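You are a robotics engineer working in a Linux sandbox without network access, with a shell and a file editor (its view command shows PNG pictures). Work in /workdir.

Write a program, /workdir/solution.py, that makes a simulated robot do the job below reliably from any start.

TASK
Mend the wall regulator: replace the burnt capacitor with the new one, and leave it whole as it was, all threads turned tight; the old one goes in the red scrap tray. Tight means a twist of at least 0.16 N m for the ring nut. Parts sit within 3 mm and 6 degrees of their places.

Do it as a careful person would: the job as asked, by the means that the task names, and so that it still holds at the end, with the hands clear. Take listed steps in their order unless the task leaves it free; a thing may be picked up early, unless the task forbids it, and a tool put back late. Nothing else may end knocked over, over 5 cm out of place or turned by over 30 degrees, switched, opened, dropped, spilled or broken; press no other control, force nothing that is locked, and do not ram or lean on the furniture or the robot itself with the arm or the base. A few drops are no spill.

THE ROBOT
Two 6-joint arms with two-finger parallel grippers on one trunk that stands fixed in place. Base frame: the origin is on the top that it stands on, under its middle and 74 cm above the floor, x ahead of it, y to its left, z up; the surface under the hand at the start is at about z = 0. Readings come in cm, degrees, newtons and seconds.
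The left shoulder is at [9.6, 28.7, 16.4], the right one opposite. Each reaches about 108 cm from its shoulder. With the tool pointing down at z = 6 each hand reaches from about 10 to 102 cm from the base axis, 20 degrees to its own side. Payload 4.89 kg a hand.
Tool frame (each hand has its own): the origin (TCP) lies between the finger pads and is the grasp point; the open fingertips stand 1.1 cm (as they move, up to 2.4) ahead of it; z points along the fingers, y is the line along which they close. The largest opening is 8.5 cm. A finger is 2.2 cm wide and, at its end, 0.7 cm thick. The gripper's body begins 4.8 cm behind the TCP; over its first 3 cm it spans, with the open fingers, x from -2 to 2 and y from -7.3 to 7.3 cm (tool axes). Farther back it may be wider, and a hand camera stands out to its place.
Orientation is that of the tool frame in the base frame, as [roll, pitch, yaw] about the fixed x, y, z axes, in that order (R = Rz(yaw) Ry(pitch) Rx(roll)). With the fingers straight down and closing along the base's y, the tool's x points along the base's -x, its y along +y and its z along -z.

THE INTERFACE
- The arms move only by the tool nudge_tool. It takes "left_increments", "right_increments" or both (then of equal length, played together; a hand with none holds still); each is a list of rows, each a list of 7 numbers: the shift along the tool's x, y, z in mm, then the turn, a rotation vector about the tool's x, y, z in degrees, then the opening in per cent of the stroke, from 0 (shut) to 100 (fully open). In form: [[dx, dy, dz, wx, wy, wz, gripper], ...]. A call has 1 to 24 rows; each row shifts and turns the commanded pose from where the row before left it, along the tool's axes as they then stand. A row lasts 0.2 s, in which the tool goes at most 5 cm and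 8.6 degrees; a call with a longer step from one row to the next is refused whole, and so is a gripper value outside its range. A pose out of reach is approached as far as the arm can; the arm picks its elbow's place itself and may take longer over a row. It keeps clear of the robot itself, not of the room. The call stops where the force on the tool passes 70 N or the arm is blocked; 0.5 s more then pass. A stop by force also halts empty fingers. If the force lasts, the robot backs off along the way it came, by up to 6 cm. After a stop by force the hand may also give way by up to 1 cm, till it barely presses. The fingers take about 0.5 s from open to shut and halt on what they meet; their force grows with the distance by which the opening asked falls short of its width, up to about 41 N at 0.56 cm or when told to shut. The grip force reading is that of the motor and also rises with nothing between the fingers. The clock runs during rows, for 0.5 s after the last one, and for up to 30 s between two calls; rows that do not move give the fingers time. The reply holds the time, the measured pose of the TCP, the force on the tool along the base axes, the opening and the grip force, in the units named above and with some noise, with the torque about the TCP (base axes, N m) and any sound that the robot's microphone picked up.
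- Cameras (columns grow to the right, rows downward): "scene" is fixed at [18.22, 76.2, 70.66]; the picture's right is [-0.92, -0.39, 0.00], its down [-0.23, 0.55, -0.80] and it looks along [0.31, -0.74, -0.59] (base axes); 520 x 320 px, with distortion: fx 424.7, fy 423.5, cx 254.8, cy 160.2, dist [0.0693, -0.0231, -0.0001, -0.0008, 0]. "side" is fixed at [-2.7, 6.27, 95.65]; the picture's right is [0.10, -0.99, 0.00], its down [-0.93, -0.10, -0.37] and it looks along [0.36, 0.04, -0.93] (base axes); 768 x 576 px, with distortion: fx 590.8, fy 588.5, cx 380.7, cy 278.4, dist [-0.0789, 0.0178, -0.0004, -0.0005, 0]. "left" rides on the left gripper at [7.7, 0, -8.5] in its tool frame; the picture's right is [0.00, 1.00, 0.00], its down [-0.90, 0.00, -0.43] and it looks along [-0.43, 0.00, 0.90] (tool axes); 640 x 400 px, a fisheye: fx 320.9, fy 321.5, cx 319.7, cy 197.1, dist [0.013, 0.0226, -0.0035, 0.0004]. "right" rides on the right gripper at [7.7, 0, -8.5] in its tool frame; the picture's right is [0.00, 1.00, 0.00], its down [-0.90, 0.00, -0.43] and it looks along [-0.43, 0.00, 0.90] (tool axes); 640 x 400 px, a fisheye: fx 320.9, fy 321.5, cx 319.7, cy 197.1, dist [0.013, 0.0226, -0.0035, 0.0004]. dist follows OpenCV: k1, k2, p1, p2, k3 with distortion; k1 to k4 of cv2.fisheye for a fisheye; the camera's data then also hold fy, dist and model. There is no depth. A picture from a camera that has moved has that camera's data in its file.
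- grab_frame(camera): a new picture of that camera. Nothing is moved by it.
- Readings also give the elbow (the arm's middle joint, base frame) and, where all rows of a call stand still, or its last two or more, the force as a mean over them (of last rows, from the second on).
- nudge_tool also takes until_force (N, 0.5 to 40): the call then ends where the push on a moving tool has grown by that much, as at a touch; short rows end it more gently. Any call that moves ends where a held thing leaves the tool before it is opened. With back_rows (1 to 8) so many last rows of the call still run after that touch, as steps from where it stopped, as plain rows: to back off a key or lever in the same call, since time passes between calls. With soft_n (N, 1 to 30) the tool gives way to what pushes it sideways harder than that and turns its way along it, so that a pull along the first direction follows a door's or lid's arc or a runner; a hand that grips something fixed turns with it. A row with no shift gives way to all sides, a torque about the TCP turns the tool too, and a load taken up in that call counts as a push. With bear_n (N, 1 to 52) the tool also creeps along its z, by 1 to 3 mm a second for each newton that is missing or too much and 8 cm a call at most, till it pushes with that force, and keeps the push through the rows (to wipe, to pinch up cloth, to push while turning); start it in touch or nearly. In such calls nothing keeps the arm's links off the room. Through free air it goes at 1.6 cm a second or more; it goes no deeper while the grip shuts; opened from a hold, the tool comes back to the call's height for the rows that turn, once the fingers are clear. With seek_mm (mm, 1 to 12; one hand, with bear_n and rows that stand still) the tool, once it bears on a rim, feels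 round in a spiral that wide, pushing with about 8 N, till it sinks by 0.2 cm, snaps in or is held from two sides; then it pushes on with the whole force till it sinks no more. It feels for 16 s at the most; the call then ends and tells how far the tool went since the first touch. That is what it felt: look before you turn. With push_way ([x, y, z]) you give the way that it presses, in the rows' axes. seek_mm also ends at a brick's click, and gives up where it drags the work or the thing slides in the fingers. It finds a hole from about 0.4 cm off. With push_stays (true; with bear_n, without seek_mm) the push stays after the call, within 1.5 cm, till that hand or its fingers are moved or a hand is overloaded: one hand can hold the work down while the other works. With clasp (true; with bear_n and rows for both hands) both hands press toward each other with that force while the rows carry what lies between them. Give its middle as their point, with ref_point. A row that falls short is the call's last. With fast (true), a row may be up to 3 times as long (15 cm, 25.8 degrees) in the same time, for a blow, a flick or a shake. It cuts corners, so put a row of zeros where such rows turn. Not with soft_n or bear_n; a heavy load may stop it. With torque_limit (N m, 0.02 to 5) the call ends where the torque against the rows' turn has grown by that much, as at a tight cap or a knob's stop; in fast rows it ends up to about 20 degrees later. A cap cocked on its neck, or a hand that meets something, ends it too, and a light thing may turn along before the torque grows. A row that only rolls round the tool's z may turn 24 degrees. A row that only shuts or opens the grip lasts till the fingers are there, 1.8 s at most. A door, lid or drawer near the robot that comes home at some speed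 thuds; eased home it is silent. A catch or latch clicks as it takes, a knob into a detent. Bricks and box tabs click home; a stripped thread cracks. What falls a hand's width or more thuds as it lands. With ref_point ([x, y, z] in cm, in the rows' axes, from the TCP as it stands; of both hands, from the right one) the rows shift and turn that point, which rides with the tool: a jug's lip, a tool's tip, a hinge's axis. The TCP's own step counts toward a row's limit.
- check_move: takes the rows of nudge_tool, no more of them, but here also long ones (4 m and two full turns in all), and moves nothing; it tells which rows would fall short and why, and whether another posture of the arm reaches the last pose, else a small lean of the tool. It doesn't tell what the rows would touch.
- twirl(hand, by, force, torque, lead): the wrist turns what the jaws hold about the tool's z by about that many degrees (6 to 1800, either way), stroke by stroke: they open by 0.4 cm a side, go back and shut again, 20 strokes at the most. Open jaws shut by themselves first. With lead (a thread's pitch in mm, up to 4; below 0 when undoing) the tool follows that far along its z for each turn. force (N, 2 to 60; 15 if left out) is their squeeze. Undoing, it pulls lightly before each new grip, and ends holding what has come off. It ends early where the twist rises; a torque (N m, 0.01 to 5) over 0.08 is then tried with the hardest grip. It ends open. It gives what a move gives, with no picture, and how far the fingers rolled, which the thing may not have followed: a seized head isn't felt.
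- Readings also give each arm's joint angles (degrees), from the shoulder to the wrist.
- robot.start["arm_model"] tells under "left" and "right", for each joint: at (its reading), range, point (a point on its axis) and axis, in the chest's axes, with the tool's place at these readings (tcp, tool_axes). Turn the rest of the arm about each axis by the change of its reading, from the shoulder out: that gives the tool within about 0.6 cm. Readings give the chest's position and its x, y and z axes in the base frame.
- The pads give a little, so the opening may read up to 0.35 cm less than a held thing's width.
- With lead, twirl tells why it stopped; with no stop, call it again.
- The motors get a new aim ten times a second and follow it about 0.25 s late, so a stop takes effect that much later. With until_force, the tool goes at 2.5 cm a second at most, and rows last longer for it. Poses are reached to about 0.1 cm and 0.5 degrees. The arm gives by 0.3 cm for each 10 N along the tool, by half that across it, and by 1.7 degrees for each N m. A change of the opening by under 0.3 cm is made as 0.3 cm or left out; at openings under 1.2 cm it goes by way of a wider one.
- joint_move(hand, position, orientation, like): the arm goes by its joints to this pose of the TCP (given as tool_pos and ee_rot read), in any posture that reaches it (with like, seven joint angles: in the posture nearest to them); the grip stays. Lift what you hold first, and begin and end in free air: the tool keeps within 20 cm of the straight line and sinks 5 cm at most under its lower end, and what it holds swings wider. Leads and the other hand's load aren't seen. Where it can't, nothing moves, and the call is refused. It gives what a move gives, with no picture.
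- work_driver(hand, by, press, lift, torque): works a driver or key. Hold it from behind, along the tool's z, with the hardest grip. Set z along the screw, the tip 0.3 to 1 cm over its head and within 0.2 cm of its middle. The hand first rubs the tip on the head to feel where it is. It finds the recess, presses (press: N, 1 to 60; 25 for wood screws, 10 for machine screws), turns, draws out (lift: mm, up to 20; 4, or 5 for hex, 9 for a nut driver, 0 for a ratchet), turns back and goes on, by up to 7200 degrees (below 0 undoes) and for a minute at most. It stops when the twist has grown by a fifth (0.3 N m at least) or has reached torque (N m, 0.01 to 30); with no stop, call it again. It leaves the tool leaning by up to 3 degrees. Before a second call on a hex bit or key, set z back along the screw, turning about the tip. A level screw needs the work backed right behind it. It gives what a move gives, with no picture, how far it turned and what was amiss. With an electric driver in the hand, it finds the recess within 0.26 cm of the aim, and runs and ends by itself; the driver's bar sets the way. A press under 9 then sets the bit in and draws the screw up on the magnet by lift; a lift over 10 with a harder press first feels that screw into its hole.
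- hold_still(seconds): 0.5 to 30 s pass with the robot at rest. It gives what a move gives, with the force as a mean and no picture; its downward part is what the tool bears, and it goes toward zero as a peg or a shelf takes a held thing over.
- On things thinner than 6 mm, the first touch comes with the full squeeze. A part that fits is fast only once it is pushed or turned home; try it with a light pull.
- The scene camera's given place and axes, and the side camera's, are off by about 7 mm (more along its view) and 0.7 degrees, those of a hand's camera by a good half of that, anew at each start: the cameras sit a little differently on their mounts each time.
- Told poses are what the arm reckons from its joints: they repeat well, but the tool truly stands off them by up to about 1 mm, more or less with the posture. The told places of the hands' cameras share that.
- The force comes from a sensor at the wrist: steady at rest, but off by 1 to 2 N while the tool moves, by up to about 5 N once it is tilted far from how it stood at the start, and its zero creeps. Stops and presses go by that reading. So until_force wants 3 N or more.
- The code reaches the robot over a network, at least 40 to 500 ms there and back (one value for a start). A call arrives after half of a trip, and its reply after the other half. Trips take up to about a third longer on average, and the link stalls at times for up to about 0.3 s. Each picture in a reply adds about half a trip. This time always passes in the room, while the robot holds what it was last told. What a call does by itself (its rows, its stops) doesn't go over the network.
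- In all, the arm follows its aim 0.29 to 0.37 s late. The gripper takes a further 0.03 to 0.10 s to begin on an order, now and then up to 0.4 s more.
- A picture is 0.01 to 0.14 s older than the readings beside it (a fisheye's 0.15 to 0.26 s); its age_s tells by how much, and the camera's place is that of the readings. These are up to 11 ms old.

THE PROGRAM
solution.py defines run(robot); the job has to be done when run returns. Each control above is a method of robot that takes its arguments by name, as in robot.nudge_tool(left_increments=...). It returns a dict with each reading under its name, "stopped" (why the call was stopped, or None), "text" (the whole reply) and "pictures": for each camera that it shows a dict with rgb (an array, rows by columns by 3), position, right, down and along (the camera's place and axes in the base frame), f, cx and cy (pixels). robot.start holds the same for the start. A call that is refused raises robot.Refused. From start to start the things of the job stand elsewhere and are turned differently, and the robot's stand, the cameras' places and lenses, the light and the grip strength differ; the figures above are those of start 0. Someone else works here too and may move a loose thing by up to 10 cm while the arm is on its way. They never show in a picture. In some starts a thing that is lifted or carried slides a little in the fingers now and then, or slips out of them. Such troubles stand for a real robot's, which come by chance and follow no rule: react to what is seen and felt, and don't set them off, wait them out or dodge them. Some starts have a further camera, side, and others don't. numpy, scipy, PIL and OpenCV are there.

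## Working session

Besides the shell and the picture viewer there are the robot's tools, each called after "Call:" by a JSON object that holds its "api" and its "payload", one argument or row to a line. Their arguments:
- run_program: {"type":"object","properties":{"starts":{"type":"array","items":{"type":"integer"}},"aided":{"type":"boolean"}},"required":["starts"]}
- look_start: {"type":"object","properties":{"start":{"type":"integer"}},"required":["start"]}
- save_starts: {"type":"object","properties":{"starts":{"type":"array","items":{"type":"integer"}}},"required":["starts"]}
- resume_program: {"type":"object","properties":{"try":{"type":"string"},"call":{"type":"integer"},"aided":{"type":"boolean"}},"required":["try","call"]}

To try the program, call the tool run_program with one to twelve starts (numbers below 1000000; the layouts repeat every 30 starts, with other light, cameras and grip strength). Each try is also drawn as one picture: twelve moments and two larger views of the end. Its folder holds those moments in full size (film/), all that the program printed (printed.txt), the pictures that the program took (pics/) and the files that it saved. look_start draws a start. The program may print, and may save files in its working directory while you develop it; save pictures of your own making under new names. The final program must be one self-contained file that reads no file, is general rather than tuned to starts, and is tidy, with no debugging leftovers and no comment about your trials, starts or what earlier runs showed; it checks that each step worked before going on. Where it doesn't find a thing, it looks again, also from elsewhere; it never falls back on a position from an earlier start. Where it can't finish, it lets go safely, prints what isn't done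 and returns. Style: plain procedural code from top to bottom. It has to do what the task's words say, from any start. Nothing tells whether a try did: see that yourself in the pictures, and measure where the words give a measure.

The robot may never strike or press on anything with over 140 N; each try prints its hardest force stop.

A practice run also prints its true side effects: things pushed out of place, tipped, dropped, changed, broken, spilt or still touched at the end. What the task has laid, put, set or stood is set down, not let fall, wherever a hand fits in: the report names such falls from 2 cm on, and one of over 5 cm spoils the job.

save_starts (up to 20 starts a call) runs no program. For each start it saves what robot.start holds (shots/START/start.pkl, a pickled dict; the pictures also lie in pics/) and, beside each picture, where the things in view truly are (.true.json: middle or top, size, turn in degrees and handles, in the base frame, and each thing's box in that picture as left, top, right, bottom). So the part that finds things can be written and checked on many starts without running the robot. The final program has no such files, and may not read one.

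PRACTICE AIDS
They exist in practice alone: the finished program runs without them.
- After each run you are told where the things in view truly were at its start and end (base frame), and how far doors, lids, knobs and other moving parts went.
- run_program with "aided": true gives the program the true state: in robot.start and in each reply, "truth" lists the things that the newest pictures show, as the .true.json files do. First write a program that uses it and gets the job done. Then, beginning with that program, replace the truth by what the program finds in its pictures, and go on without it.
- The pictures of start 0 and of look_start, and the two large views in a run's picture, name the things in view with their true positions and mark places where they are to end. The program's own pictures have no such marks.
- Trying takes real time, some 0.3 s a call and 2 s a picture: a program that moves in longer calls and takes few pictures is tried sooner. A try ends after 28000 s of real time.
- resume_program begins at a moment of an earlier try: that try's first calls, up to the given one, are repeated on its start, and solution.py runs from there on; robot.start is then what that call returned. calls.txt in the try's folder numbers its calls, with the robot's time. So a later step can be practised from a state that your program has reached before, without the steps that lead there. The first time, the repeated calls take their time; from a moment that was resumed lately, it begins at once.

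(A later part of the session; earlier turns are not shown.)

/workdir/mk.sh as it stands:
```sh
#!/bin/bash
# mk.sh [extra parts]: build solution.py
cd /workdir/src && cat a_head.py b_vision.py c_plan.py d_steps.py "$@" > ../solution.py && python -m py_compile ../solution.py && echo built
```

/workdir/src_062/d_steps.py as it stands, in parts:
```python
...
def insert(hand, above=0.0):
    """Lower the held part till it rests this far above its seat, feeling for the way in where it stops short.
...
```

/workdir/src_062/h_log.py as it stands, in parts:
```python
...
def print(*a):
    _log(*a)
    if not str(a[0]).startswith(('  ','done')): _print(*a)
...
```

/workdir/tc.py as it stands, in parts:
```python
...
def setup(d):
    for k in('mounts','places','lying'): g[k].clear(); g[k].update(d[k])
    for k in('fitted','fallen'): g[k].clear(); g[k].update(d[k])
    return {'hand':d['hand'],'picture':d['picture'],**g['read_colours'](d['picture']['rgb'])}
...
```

```bash
cd /workdir && cat > /tmp/f3.py <<'E'
import sys; sys.path.insert(0,'/workdir')
import io,contextlib,numpy as np,dry
g,rob=dry.setup(3)
g['work_sites']=lambda:[np.array([29,-20,0,135.])]
buf=io.StringIO()
with contextlib.redirect_stdout(buf): g['run'](rob)
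print(rob.least,rob.where,[l for l in buf.getvalue().split('\n') if l and not l.startswith('done')])
E
python /tmp/f3.py; (timeout 520 python dry3.py -1 0 35 > /tmp/c.txt 2>&1 & timeout 520 python dry3.py -1 35 70 > /tmp/d.txt 2>&1; wait); cat /tmp/c.txt /tmp/d.txt | cut -c1-200
```

```text
-1.0864671441751206 ('left', ['feel_down', 'close_on', 'take', 'fetch'], array([ 10.,  18.,   3., 165.,  -0.])) []
0 [40, 23, -111] [29, 11, 67] [15, 12, -40] cpu 10 least -0.6 ('right', ['glide', 'carry', 'insert', 'fit_part'], array([ 20.,  21.,   7., 255.,  -0.])) 
1 [17, 5, -98] [21, 20, -107] [27, 29, -79] cpu 4 least 0.7  
2 [24, 24, 121] [35, 0, 33] [18, -9, -109] cpu 9 least 0.4  
3 [24, 14, -123] [21, -9, -10] [9, -6, 75] cpu 15 least 0.9  
4 [38, -6, 4] [21, 25, 39] [35, 14, -117] cpu 5 least 1.0  
5 [25, 11, -39] [27, -6, -158] [12, 11, 137] cpu 5 least 0.2  
6 [14, 6, -118] [22, 19, 175] [23, -4, -61] cpu 5 least 1.1  
7 [39, 7, -96] [27, -9, 5] [18, 10, -176] cpu 4 least 1.1  
8 [35, 1, -90] [21, 7, -18] [30, 18, 4] cpu 3 least 2.1  
9 [28, 3, -170] [16, 17, -157] [39, -4, 174] cpu 3 least 0.7  
10 [30, 2, -82] [20, 31, -16] [14, 6, 163] cpu 6 least -0.8 ('right', ['feel_down', 'close_on', 'take', 'fetch'], array([30.,  2.,  3., 98.,  0.])) 
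11 [16, -9, -102] [28, 20, -56] [25, -17, 71] cpu 4 least 1.8  
12 [19, -11, -10] [20, 10, -54] [40, 18, -139] cpu 7 least -0.3  
13 [7, 5, 119] [16, 23, -53] [19, 3, 111] cpu 4 least 9.0  ['not done: pull the knob off; undo the ring nut; lift the cover off; put the burnt capacitor in the tray; seat the new capacitor; put the co
14 [30, 7, -1] [12, -8, -163] [29, -2, 102] cpu 6 least 0.9  
15 [22, -6, -33] [16, 22, 26] [25, 33, -56] cpu 5 least 0.6  
16 [30, -4, -123] [16, 10, -108] [25, 23, 41] cpu 4 least 1.2  
17 [10, -8, -47] [12, 23, 37] [10, 5, 120] cpu 6 least -0.0  
18 [41, 24, -47] [15, 17, 161] [33, 13, 62] cpu 5 least 0.4  
19 [15, -16, -13] [28, 14, -68] [16, 20, 14] cpu 7 least -1.5 ('right', ['glide', 'travel', 'close_on', 'take'], array([ 16.,  20.,  10., 284.,  -0.])) 
20 [16, 0, -97] [14, -17, -33] [33, -3, 175] cpu 4 least 0.6  
21 [12, -7, -101] [34, 7, -10] [17, 15, -25] cpu 6 least 0.9  
22 [34, 7, -161] [31, -5, -162] [41, -1, -102] cpu 3 least 1.9  
23 [14, -6, -65] [35, -2, 55] [31, 9, -102] cpu 5 least 0.9  
24 [15, 21, -112] [30, 10, -22] [30, 25, -160] cpu 7 least 0.7  
25 [19, 16, -9] [15, 3, 142] [38, -6, -61] cpu 6 least 1.2  
26 [16, 14, -138] [30, 10, 113] [30, -9, -119] cpu 7 least 1.1  
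27 [15, -4, -124] [34, -18, 155] [20, 22, -108] cpu 6 least 0.9  
28 [22, 14, -118] [37, 9, -149] [44, 30, -74] cpu 5 least 0.8  
29 [23, -12, -101] [15, 14, 105] [38, 23, -95] cpu 6 least 0.8  
30 [29, 10, 145] [15, 22, -73] [38, 16, -86] cpu 7 least -1.7 ('left', ['feel_down', 'set_down', 'set_down', 'scrap_burnt_capacitor'], array([ 16.,  21.,   3., 287.,  -0.])) 
31 [33, 8, -156] [15, -10, 64] [42, 1, -116] cpu 6 least 2.4  
32 [17, -14, 166] [22, -2, -126] [14, 22, 33] cpu 7 least 0.2  
33 [22, -9, -41] [11, 7, 9] [26, 2, -154] cpu 8 least 0.3  
34 [15, -7, -80] [25, 30, 108] [29, -2, -58] cpu 5 least 0.5  
35 [24, -13, -30] [19, 18, -156] [28, 6, -107] cpu 7 least 0.7  
36 [30, 8, -108] [19, 13, 66] [11, -3, 135] cpu 5 least 0.4  
37 [14, 10, -61] [25, 22, -65] [17, -15, -157] cpu 6 least 1.5  
38 [34, 15, -135] [15, 23, 156] [26, 9, -1] cpu 4 least 0.6  
39 [20, -5, -83] [39, -11, 29] [43, 11, -98] cpu 3 least 2.6  
40 [11, 20, -139] [20, 11, -128] [12, 4, -112] cpu 6 least 0.4  
41 [19, -6, -42] [38, -10, 30] [25, 18, 154] cpu 4 least 0.5  
42 [27, -3, -157] [32, 16, 154] [20, 5, -20] cpu 3 least 1.4  
43 [27, -7, -140] [18, 22, -29] [13, -7, 141] cpu 4 least 0.6  
44 [17, 30, -134] [31, -4, -122] [25, 15, -58] cpu 8 least -0.9 ('right', ['feel_down', 'close_on', 'take', 'fetch'], array([ 18.,  31.,   5., 226., -35.])) 
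45 [35, 28, -11] [13, -6, 47] [32, -6, -137] cpu 8 least 0.3  
46 [23, 31, -156] [23, 11, 4] [27, -3, -91] cpu 10 least 0.7  
47 [27, 13, 61] [18, -14, -12] [14, 9, -123] cpu 5 least 0.6  
48 [21, -9, -41] [28, 2, -149] [25, 15, -115] cpu 6 least 0.4  
49 [33, 4, -86] [19, 10, 43] [18, 23, -76] cpu 6 least -1.4 ('right', ['glide', 'travel', 'close_on', 'take'], array([ 18.,  23.,  10., 374.,  -0.])) 
50 [30, -4, -175] [33, -19, -45] [20, -3, -95] cpu 7 least 1.3  
51 [19, -9, -69] [18, 16, 103] [24, 3, 84] cpu 3 least 0.9  
52 [20, 22, -159] [32, -2, -157] [20, 2, 95] cpu 7 least 1.8  
53 [33, 2, 0] [28, 16, -72] [33, 27, -114] cpu 6 least 0.9  
54 [14, 27, -154] [33, 34, -41] [29, 23, -104] cpu 8 least -1.5 ('right', ['glide', 'rest', 'make_way_for', 'view_from'], array([ 15.,  27.,  11., 386.,  35.])) 
55 [19, -4, 133] [34, 16, -3] [14, 7, 161] cpu 3 least 1.9  
56 [31, -1, -138] [21, -15, 32] [39, -14, 34] cpu 3 least 1.9  
57 [39, 22, -93] [30, -15, 18] [27, 3, -90] cpu 6 least 1.0  
58 [31, -11, -143] [18, -5, 66] [20, 8, 124] cpu 4 least 0.8  
59 [14, 2, -31] [15, -14, -113] [14, 25, 170] cpu 7 least 1.2  
60 [16, 11, -10] [35, -5, -111] [19, -10, 12] cpu 6 least 2.1  
61 [33, -5, 129] [28, 18, 147] [17, 17, -172] cpu 3 least 1.5  
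62 [19, 18, 118] [19, -4, -172] [25, 10, -137] cpu 9 least 0.4  
63 [16, 26, -26] [25, -10, -42] [24, 13, 69] cpu 13 least 0.5  
64 [11, 9, -153] [30, -7, 20] [26, 12, 166] cpu 8 least 0.6  
65 [33, 24, -118] [14, -16, 41] [26, 1, 125] cpu 8 least 1.3  
66 [27, 13, -16] [25, 0, -130] [8, 1, -60] cpu 13 least -1.0 ('right', ['feel_down', 'close_on', 'take', 'fetch'], array([  8.,   1.,   3., 390.,   0.])) 
67 [37, 22, -33] [22, -3, 79] [22, 11, -98] cpu 6 least 1.9  
68 [36, 20, -26] [28, 10, -106] [42, -1, -8] cpu 8 least 1.0  
69 [36, -14, -47] [20, 7, -130] [42, -9, 1] cpu 5 least 0.8  
```

```bash
cd /workdir && ./mk.sh && cp solution.py final_063.py && awk 'length>120' solution.py | wc -l && python -m pyflakes solution.py 2>&1 | head; tail -5 solution.py; grep -n "_log\|pickle\|truth\|open(" solution.py
```

```text
built
0
python3.13: No module named pyflakes
            print("not done:", "; ".join(title for title, _ in steps[number:]))
            break
    fallen.clear()
    if not attempt("draw the hands clear", withdraw):
        print("not done: draw the hands clear")
```

Call:
{"api": "run_program", "payload": {
  "starts": [252,253,254,255,256,257,258,259,260,261,262,263]
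}}

```text
start 252: the program ran to its end; ended at 653 s after 317 calls; force stops 0; side effects: none; picture: runs/063_start252/film.png
truly, at the start (base frame, cm): regulator base middle [28.2, 3.3, 2.8], turned -68.0 degrees; new capacitor middle [30.8, -12.7, 1.1], turned -71.0 degrees; regulator cover middle [28.2, 3.3, 1.9], turned -68.0 degrees; ring nut middle [29.0, 1.2, 3.9], turned -68.0 degrees; speed knob middle [29.0, 1.2, 5.4], turned -68.0 degrees; red scrap tray top [21.8, -11.5, 0.4], turned 97.0 degrees; regulator leaflet middle [56.8, 5.4, 13.3], turned -85.0 degrees; scrap tray middle [21.8, -11.5, 1.3], turned 97.0 degrees
truly, at the end (base frame, cm): regulator base middle [27.9, 3.3, 2.8], turned -68.0 degrees; new capacitor middle [27.1, 5.3, 1.9], turned -68.0 degrees; regulator cover middle [27.9, 3.3, 1.9], turned -68.0 degrees; ring nut middle [28.8, 1.2, 3.9], turned 49.0 degrees; speed knob middle [28.8, 1.2, 5.4], turned -68.0 degrees; burnt capacitor middle [21.7, -11.6, 1.5], turned 97.0 degrees; red scrap tray top [21.8, -11.5, 0.4], turned 97.0 degrees
done: find the things
done: pull the knob off
done: undo the ring nut
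done: lift the cover off
done: put the burnt capacitor in the tray
done: seat the new capacitor
done: put the cover on
done: tighten the ring nut
done: push the knob on
done: put the regulator back
done: make sure of the scrap
done: draw the hands clear

start 253: the program ran to its end; ended at 800 s after 338 calls; force stops 0; side effects: none; picture: runs/063_start253/film.png
truly, at the start (base frame, cm): regulator base middle [13.9, 4.9, 2.8], turned -52.0 degrees; new capacitor middle [26.4, 14.1, 1.1], turned 22.0 degrees; regulator cover middle [13.9, 4.9, 1.9], turned -52.0 degrees; ring nut middle [15.2, 3.2, 3.9], turned -52.0 degrees; speed knob middle [15.2, 3.2, 5.4], turned -52.0 degrees; red scrap tray top [22.3, -17.7, 0.4], turned -170.0 degrees; regulator leaflet middle [47.7, 5.1, 13.3], turned -70.0 degrees
truly, at the end (base frame, cm): regulator base middle [14.2, 5.0, 2.8], turned -52.0 degrees; new capacitor middle [12.9, 6.7, 1.9], turned -52.0 degrees; regulator cover middle [14.2, 5.0, 1.9], turned -52.0 degrees; ring nut middle [15.6, 3.3, 3.9], turned -17.0 degrees; speed knob middle [15.6, 3.3, 5.4], turned -52.0 degrees; burnt capacitor middle [22.2, -17.8, 1.5], turned 10.0 degrees; red scrap tray top [22.3, -17.7, 0.4], turned -170.0 degrees; regulator leaflet middle [47.7, 5.1, 13.3], turned -70.0 degrees
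done: find the things
done: pull the knob off
done: undo the ring nut
done: lift the cover off
done: put the burnt capacitor in the tray
done: seat the new capacitor
done: put the cover on
done: tighten the ring nut
done: push the knob on
done: put the regulator back
done: make sure of the scrap
done: draw the hands clear

start 254: the program ran to its end; ended at 928 s after 382 calls; force stops 0; side effects: none; picture: runs/063_start254/film.png
truly, at the start (base frame, cm): regulator base middle [30.0, 15.9, 2.8], turned -85.0 degrees; new capacitor middle [26.3, 6.8, 1.1], turned 8.0 degrees; regulator cover middle [30.0, 15.9, 1.9], turned -85.0 degrees; ring nut middle [30.2, 13.7, 3.9], turned -85.0 degrees; speed knob middle [30.2, 13.7, 5.4], turned -85.0 degrees; red scrap tray top [16.8, 17.1, 0.4], turned 132.0 degrees; regulator leaflet middle [48.7, 20.6, 13.3], turned -93.0 degrees; scrap tray middle [16.8, 17.1, 1.3], turned 132.0 degrees
truly, at the end (base frame, cm): regulator base middle [29.7, 15.5, 2.8], turned -86.0 degrees; new capacitor middle [29.5, 17.7, 1.9], turned -86.0 degrees; regulator cover middle [29.7, 15.5, 1.9], turned -86.0 degrees; ring nut middle [29.9, 13.3, 3.9], turned 94.0 degrees; speed knob middle [29.9, 13.3, 5.4], turned -86.0 degrees; burnt capacitor middle [16.7, 17.2, 1.5], turned -48.0 degrees; red scrap tray top [16.8, 17.1, 0.4], turned 132.0 degrees; regulator leaflet middle [48.7, 20.6, 13.3], turned -93.0 degrees
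done: find the things
done: pull the knob off
undo the ring nut: the nut slipped out of the right hand
done: undo the ring nut
done: lift the cover off
done: put the burnt capacitor in the tray
done: seat the new capacitor
put the cover on: the cover stops 0.5 cm above its seat
done: put the cover on
done: tighten the ring nut
done: push the knob on
done: put the regulator back
done: make sure of the scrap
done: draw the hands clear

start 255: the program ran to its end; ended at 676 s after 316 calls; force stops 0; side effects: none; picture: runs/063_start255/film.png
truly, at the start (base frame, cm): regulator base middle [29.0, 8.2, 2.8], turned -84.0 degrees; new capacitor middle [14.2, 6.1, 1.1], turned 35.0 degrees; regulator cover middle [29.0, 8.2, 1.9], turned -84.0 degrees; ring nut middle [29.2, 6.0, 3.9], turned -84.0 degrees; speed knob middle [29.2, 6.0, 5.4], turned -84.0 degrees; red scrap tray top [25.6, -8.6, 0.4], turned -22.0 degrees; regulator leaflet middle [54.9, 25.5, 13.3], turned -79.0 degrees; scrap tray middle [25.6, -8.6, 1.3], turned -22.0 degrees
truly, at the end (base frame, cm): regulator base middle [29.2, 8.1, 2.8], turned -84.0 degrees; new capacitor middle [29.0, 10.2, 1.9], turned -84.0 degrees; regulator cover middle [29.3, 8.1, 1.9], turned -84.0 degrees; ring nut middle [29.5, 5.9, 3.9], turned -49.0 degrees; speed knob middle [29.5, 5.9, 5.4], turned -84.0 degrees; burnt capacitor middle [25.6, -8.4, 1.5], turned 158.0 degrees; red scrap tray top [25.6, -8.6, 0.4], turned -22.0 degrees; regulator leaflet middle [54.9, 25.5, 13.3], turned -79.0 degrees
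done: find the things
done: pull the knob off
done: undo the ring nut
done: lift the cover off
done: put the burnt capacitor in the tray
done: seat the new capacitor
done: put the cover on
done: tighten the ring nut
done: push the knob on
done: put the regulator back
done: make sure of the scrap
done: draw the hands clear

start 256: the program ran to its end; ended at 649 s after 307 calls; force stops 0; side effects: none; picture: runs/063_start256/film.png
truly, at the start (base frame, cm): regulator base middle [28.7, 14.0, 2.8], turned -100.0 degrees; new capacitor middle [30.5, 3.8, 1.1], turned 170.0 degrees; regulator cover middle [28.7, 14.0, 1.9], turned -100.0 degrees; ring nut middle [28.3, 11.8, 3.9], turned -100.0 degrees; speed knob middle [28.3, 11.8, 5.4], turned -100.0 degrees; red scrap tray top [13.5, -3.8, 0.4], turned 96.0 degrees; regulator leaflet middle [53.1, 22.8, 13.3], turned -92.0 degrees; scrap tray middle [13.5, -3.8, 1.3], turned 96.0 degrees
truly, at the end (base frame, cm): regulator base middle [29.4, 14.6, 2.8], turned -105.0 degrees; new capacitor middle [29.9, 16.7, 1.9], turned -105.0 degrees; regulator cover middle [29.4, 14.6, 1.9], turned -105.0 degrees; ring nut middle [28.8, 12.5, 3.9], turned -11.0 degrees; speed knob middle [28.8, 12.5, 5.4], turned -105.0 degrees; burnt capacitor middle [13.6, -3.7, 1.5], turned 7.0 degrees; red scrap tray top [13.5, -3.8, 0.4], turned 96.0 degrees; regulator leaflet middle [53.1, 22.8, 13.3], turned -92.0 degrees
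done: find the things
done: pull the knob off
done: undo the ring nut
done: lift the cover off
done: put the burnt capacitor in the tray
done: seat the new capacitor
done: put the cover on
done: tighten the ring nut
done: push the knob on
done: put the regulator back
done: make sure of the scrap
done: draw the hands clear

start 257: the program ran to its end; ended at 729 s after 332 calls; force stops 0; side effects: none; picture: runs/063_start257/film.png
truly, at the start (base frame, cm): regulator base middle [14.0, -1.1, 2.8], turned -55.0 degrees; new capacitor middle [24.2, 18.5, 1.1], turned 102.0 degrees; regulator cover middle [14.0, -1.1, 1.9], turned -55.0 degrees; ring nut middle [15.3, -2.9, 3.9], turned -55.0 degrees; speed knob middle [15.3, -2.9, 5.4], turned -55.0 degrees; red scrap tray top [30.5, -0.6, 0.4], turned 84.0 degrees; regulator leaflet middle [52.1, 4.2, 13.3], turned -94.0 degrees; scrap tray middle [30.5, -0.6, 1.3], turned 84.0 degrees
truly, at the end (base frame, cm): regulator base middle [13.8, -0.9, 2.8], turned -55.0 degrees; new capacitor middle [12.5, 0.9, 1.9], turned -55.0 degrees; regulator cover middle [13.8, -0.9, 1.9], turned -55.0 degrees; ring nut middle [15.0, -2.7, 3.9], turned -20.0 degrees; speed knob middle [15.0, -2.7, 5.4], turned -56.0 degrees; burnt capacitor middle [30.5, -0.6, 1.5], turned 83.0 degrees; red scrap tray top [30.5, -0.6, 0.4], turned 84.0 degrees
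done: find the things
done: pull the knob off
done: undo the ring nut
done: lift the cover off
done: put the burnt capacitor in the tray
done: seat the new capacitor
done: put the cover on
done: tighten the ring nut
done: push the knob on
done: put the regulator back
done: make sure of the scrap
done: draw the hands clear

start 258: the program ran to its end; ended at 663 s after 331 calls; force stops 0; side effects: none; picture: runs/063_start258/film.png
truly, at the start (base frame, cm): regulator base middle [15.5, 11.9, 2.8], turned -79.0 degrees; new capacitor middle [20.8, 28.8, 1.1], turned -64.0 degrees; regulator cover middle [15.5, 11.9, 1.9], turned -79.0 degrees; ring nut middle [15.9, 9.7, 3.9], turned -79.0 degrees; speed knob middle [15.9, 9.7, 5.4], turned -79.0 degrees; red scrap tray top [35.8, 7.0, 0.4], turned 80.0 degrees; regulator leaflet middle [57.6, 15.0, 13.3], turned -95.0 degrees; scrap tray middle [35.8, 7.0, 1.3], turned 80.0 degrees
truly, at the end (base frame, cm): regulator base middle [15.5, 11.6, 2.8], turned -80.0 degrees; new capacitor middle [15.1, 13.8, 1.9], turned -80.0 degrees; regulator cover middle [15.5, 11.6, 1.9], turned -80.0 degrees; ring nut middle [15.9, 9.5, 3.9], turned -29.0 degrees; speed knob middle [15.9, 9.5, 5.4], turned -80.0 degrees; burnt capacitor middle [35.8, 7.1, 1.5], turned 80.0 degrees; red scrap tray top [35.8, 7.0, 0.4], turned 80.0 degrees; regulator leaflet middle [57.6, 15.0, 13.3], turned -95.0 degrees
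done: find the things
done: pull the knob off
done: undo the ring nut
done: lift the cover off
done: put the burnt capacitor in the tray
done: seat the new capacitor
done: put the cover on
done: tighten the ring nut
done: push the knob on
put the regulator back: the regulator slipped out of the right hand
done: put the regulator back
done: make sure of the scrap
done: draw the hands clear

start 259: the program ran to its end; ended at 698 s after 306 calls; force stops 0; side effects: none; picture: runs/063_start259/film.png
truly, at the start (base frame, cm): regulator base middle [29.6, 17.4, 2.8], turned -115.0 degrees; new capacitor middle [29.7, 3.5, 1.1], turned 132.0 degrees; regulator cover middle [29.6, 17.4, 1.9], turned -115.0 degrees; ring nut middle [28.7, 15.4, 3.9], turned -115.0 degrees; speed knob middle [28.7, 15.4, 5.4], turned -115.0 degrees; red scrap tray top [25.7, -14.0, 0.4], turned 93.0 degrees; regulator leaflet middle [50.0, 5.2, 13.3], turned -94.0 degrees
truly, at the end (base frame, cm): regulator base middle [30.0, 17.5, 2.8], turned -114.0 degrees; new capacitor middle [30.9, 19.5, 1.9], turned -114.0 degrees; regulator cover middle [30.0, 17.5, 1.9], turned -114.0 degrees; ring nut middle [29.1, 15.5, 3.9], turned 100.0 degrees; speed knob middle [29.1, 15.5, 5.4], turned -113.0 degrees; burnt capacitor middle [25.8, -13.9, 1.5], turned 93.0 degrees; red scrap tray top [25.7, -14.0, 0.4], turned 93.0 degrees; regulator leaflet middle [50.0, 5.2, 13.3], turned -94.0 degrees
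done: find the things
done: pull the knob off
done: undo the ring nut
done: lift the cover off
done: put the burnt capacitor in the tray
seat the new capacitor: the fingers did not close on the new capacitor
done: seat the new capacitor
done: put the cover on
done: tighten the ring nut
done: push the knob on
done: put the regulator back
done: make sure of the scrap
done: draw the hands clear

start 260: the program ran to its end; ended at 674 s after 292 calls; force stops 0; side effects: none; picture: runs/063_start260/film.png
truly, at the start (base frame, cm): regulator base middle [23.6, 13.6, 2.8], turned -127.0 degrees; new capacitor middle [37.1, -8.2, 1.1], turned -120.0 degrees; regulator cover middle [23.6, 13.6, 1.9], turned -127.0 degrees; ring nut middle [22.3, 11.9, 3.9], turned -127.0 degrees; speed knob middle [22.3, 11.9, 5.4], turned -127.0 degrees; red scrap tray top [25.1, -3.5, 0.4], turned 125.0 degrees; regulator leaflet middle [55.4, -1.0, 13.3], turned -101.0 degrees; scrap tray middle [25.1, -3.5, 1.3], turned 125.0 degrees
truly, at the end (base frame, cm): regulator base middle [24.1, 13.4, 2.8], turned -125.0 degrees; new capacitor middle [25.4, 15.2, 1.9], turned -125.0 degrees; regulator cover middle [24.1, 13.3, 1.9], turned -125.0 degrees; ring nut middle [22.8, 11.6, 3.9], turned -95.0 degrees; speed knob middle [22.8, 11.6, 5.4], turned -126.0 degrees; burnt capacitor middle [25.2, -3.5, 1.5], turned 125.0 degrees; red scrap tray top [25.1, -3.5, 0.4], turned 125.0 degrees
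done: find the things
done: pull the knob off
done: undo the ring nut
done: lift the cover off
done: put the burnt capacitor in the tray
done: seat the new capacitor
done: put the cover on
done: tighten the ring nut
done: push the knob on
done: put the regulator back
done: make sure of the scrap
done: draw the hands clear

start 261: the program ran to its end; ended at 628 s after 282 calls; force stops 0; side effects: none; picture: runs/063_start261/film.png
truly, at the start (base frame, cm): regulator base middle [34.8, -5.8, 2.8], turned -96.0 degrees; new capacitor middle [32.1, 17.9, 1.1], turned 144.0 degrees; regulator cover middle [34.8, -5.8, 1.9], turned -96.0 degrees; ring nut middle [34.5, -7.9, 3.9], turned -96.0 degrees; speed knob middle [34.5, -7.9, 5.4], turned -96.0 degrees; red scrap tray top [19.5, -9.3, 0.4], turned 10.0 degrees; regulator leaflet middle [54.9, 5.9, 13.3], turned -84.0 degrees; scrap tray middle [19.5, -9.3, 1.3], turned 10.0 degrees
truly, at the end (base frame, cm): regulator base middle [34.9, -5.8, 2.8], turned -94.0 degrees; new capacitor middle [35.0, -3.6, 1.9], turned -94.0 degrees; regulator cover middle [34.9, -5.8, 1.9], turned -94.0 degrees; ring nut middle [34.7, -8.0, 3.9], turned -59.0 degrees; speed knob middle [34.7, -8.0, 5.4], turned -95.0 degrees; burnt capacitor middle [19.5, -9.2, 1.5], turned 11.0 degrees; red scrap tray top [19.5, -9.3, 0.4], turned 10.0 degrees; regulator leaflet middle [54.9, 5.9, 13.3], turned -84.0 degrees
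done: find the things
done: pull the knob off
done: undo the ring nut
done: lift the cover off
done: put the burnt capacitor in the tray
done: seat the new capacitor
done: put the cover on
done: tighten the ring nut
done: push the knob on
done: put the regulator back
done: make sure of the scrap
done: draw the hands clear

start 262: the program ran to its end; ended at 677 s after 315 calls; force stops 0; side effects: none; picture: runs/063_start262/film.png
truly, at the start (base frame, cm): regulator base middle [36.5, 7.4, 2.8], turned -103.0 degrees; new capacitor middle [24.7, -5.5, 1.1], turned -31.0 degrees; regulator cover middle [36.5, 7.4, 1.9], turned -103.0 degrees; ring nut middle [36.0, 5.3, 3.9], turned -103.0 degrees; speed knob middle [36.0, 5.3, 5.4], turned -103.0 degrees; red scrap tray top [21.1, -17.0, 0.4], turned -176.0 degrees; regulator leaflet middle [60.6, 4.0, 13.3], turned -90.0 degrees; scrap tray middle [21.1, -17.0, 1.3], turned -176.0 degrees
truly, at the end (base frame, cm): regulator base middle [37.0, 7.4, 2.8], turned -101.0 degrees; new capacitor middle [37.4, 9.5, 1.9], turned -101.0 degrees; regulator cover middle [37.0, 7.4, 1.9], turned -101.0 degrees; ring nut middle [36.5, 5.2, 3.9], turned 130.0 degrees; speed knob middle [36.5, 5.2, 5.4], turned -102.0 degrees; burnt capacitor middle [21.3, -16.9, 1.5], turned 5.0 degrees; red scrap tray top [21.1, -17.0, 0.4], turned -176.0 degrees
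done: find the things
done: pull the knob off
done: undo the ring nut
done: lift the cover off
done: put the burnt capacitor in the tray
seat the new capacitor: the fingers did not close on the new capacitor
done: seat the new capacitor
done: put the cover on
done: tighten the ring nut
done: push the knob on
done: put the regulator back
done: make sure of the scrap
done: draw the hands clear

start 263: the program ran to its end; ended at 715 s after 341 calls; force stops 0; side effects: none; picture: runs/063_start263/film.png
truly, at the start (base frame, cm): regulator base middle [23.4, 34.2, 2.8], turned -130.0 degrees; new capacitor middle [37.9, 8.6, 1.1], turned 137.0 degrees; regulator cover middle [23.4, 34.2, 1.9], turned -130.0 degrees; ring nut middle [22.0, 32.5, 3.9], turned -130.0 degrees; speed knob middle [22.0, 32.5, 5.4], turned -130.0 degrees; red scrap tray top [25.0, 13.9, 0.4], turned -131.0 degrees; regulator leaflet middle [53.4, 21.3, 13.3], turned -88.0 degrees; scrap tray middle [25.0, 13.9, 1.3], turned -131.0 degrees
truly, at the end (base frame, cm): regulator base middle [23.8, 34.5, 2.8], turned -129.0 degrees; new capacitor middle [25.2, 36.2, 1.9], turned -129.0 degrees; regulator cover middle [23.9, 34.5, 1.9], turned -130.0 degrees; ring nut middle [22.4, 32.8, 3.9], turned -68.0 degrees; speed knob middle [22.4, 32.8, 5.4], turned -130.0 degrees; burnt capacitor middle [25.1, 13.8, 1.5], turned 139.0 degrees; red scrap tray top [25.0, 13.9, 0.4], turned -131.0 degrees; regulator leaflet middle [53.4, 21.3, 13.3], turned -88.0 degrees
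done: find the things
done: pull the knob off
done: undo the ring nut
done: lift the cover off
done: put the burnt capacitor in the tray
done: seat the new capacitor
done: put the cover on
tighten the ring nut: the fingers did not close on the nut
done: tighten the ring nut
done: push the knob on
done: put the regulator back
done: make sure of the scrap
done: draw the hands clear
```

```bash
cd /workdir && cmp solution.py final_063.py && python - <<'E'
from PIL import Image, ImageDraw
import glob
W=Image.new('RGB',(4*420,3*2*200+0))
for i,s in enumerate(range(252,264)):
    fs=[f for f in sorted(glob.glob(f'runs/063_start{s}/pics/*.png'))]
    for k,f in enumerate(fs[-2:]):
        im=Image.open(f).convert('RGB').crop((110,10,530,310)).resize((280,200))
        ImageDraw.Draw(im).text((3,3),f'{s} '+f.split('/')[-1],fill=(255,255,0))
        W.paste(im,((i%3)*560+k*280,(i//3)*200))
W.crop((0,0,1680,800)).save('v/t.png')
E
```

```text
(no output)
```

View /workdir/v/t.png

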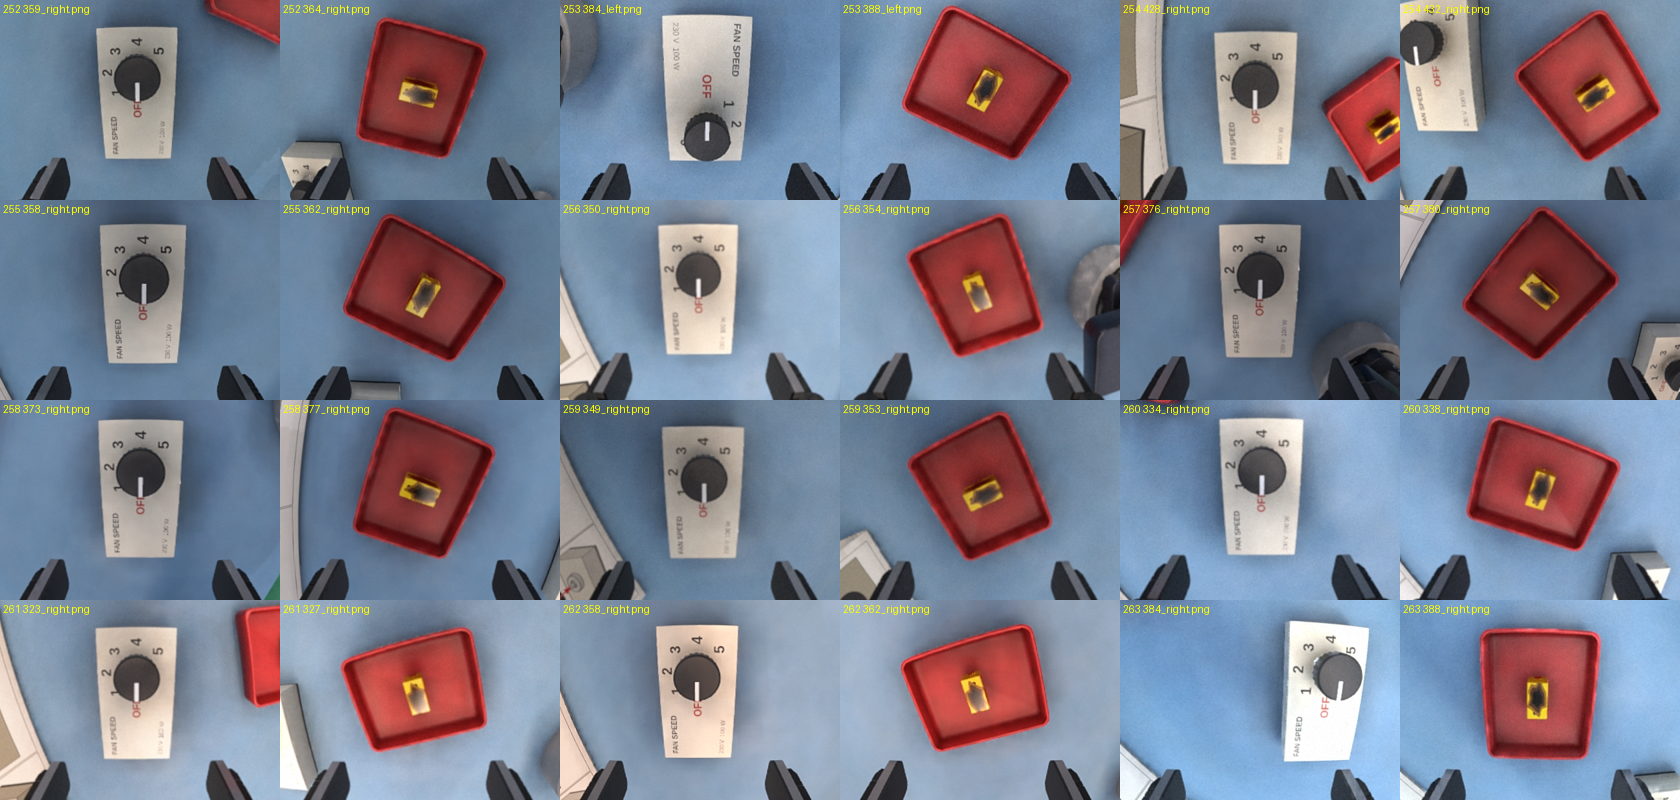

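```bash
cd /workdir && python - <<'E'
from PIL import Image, ImageDraw
import glob
rows=[('063_start259',9,20),('063_start262',9,20),('063_start263',17,28),('063_start254',19,30),('061_start240',12,23)]
W=Image.new('RGB',(11*170,len(rows)*150))
for i,(r,a,b) in enumerate(rows):
    fs=[f for f in sorted(glob.glob(f'runs/{r}/pics/*.png')) if '/000' not in f]
    for k,f in enumerate(fs[a:b]):
        im=Image.open(f).convert('RGB').crop((130,0,510,335)).resize((170,150))
        ImageDraw.Draw(im).text((3,3),r[-3:]+' '+f.split('/')[-1][:5],fill=(255,255,0))
        W.paste(im,(k*170,i*150))
W.save('v/t.png')
E
```

```text
(no output)
```

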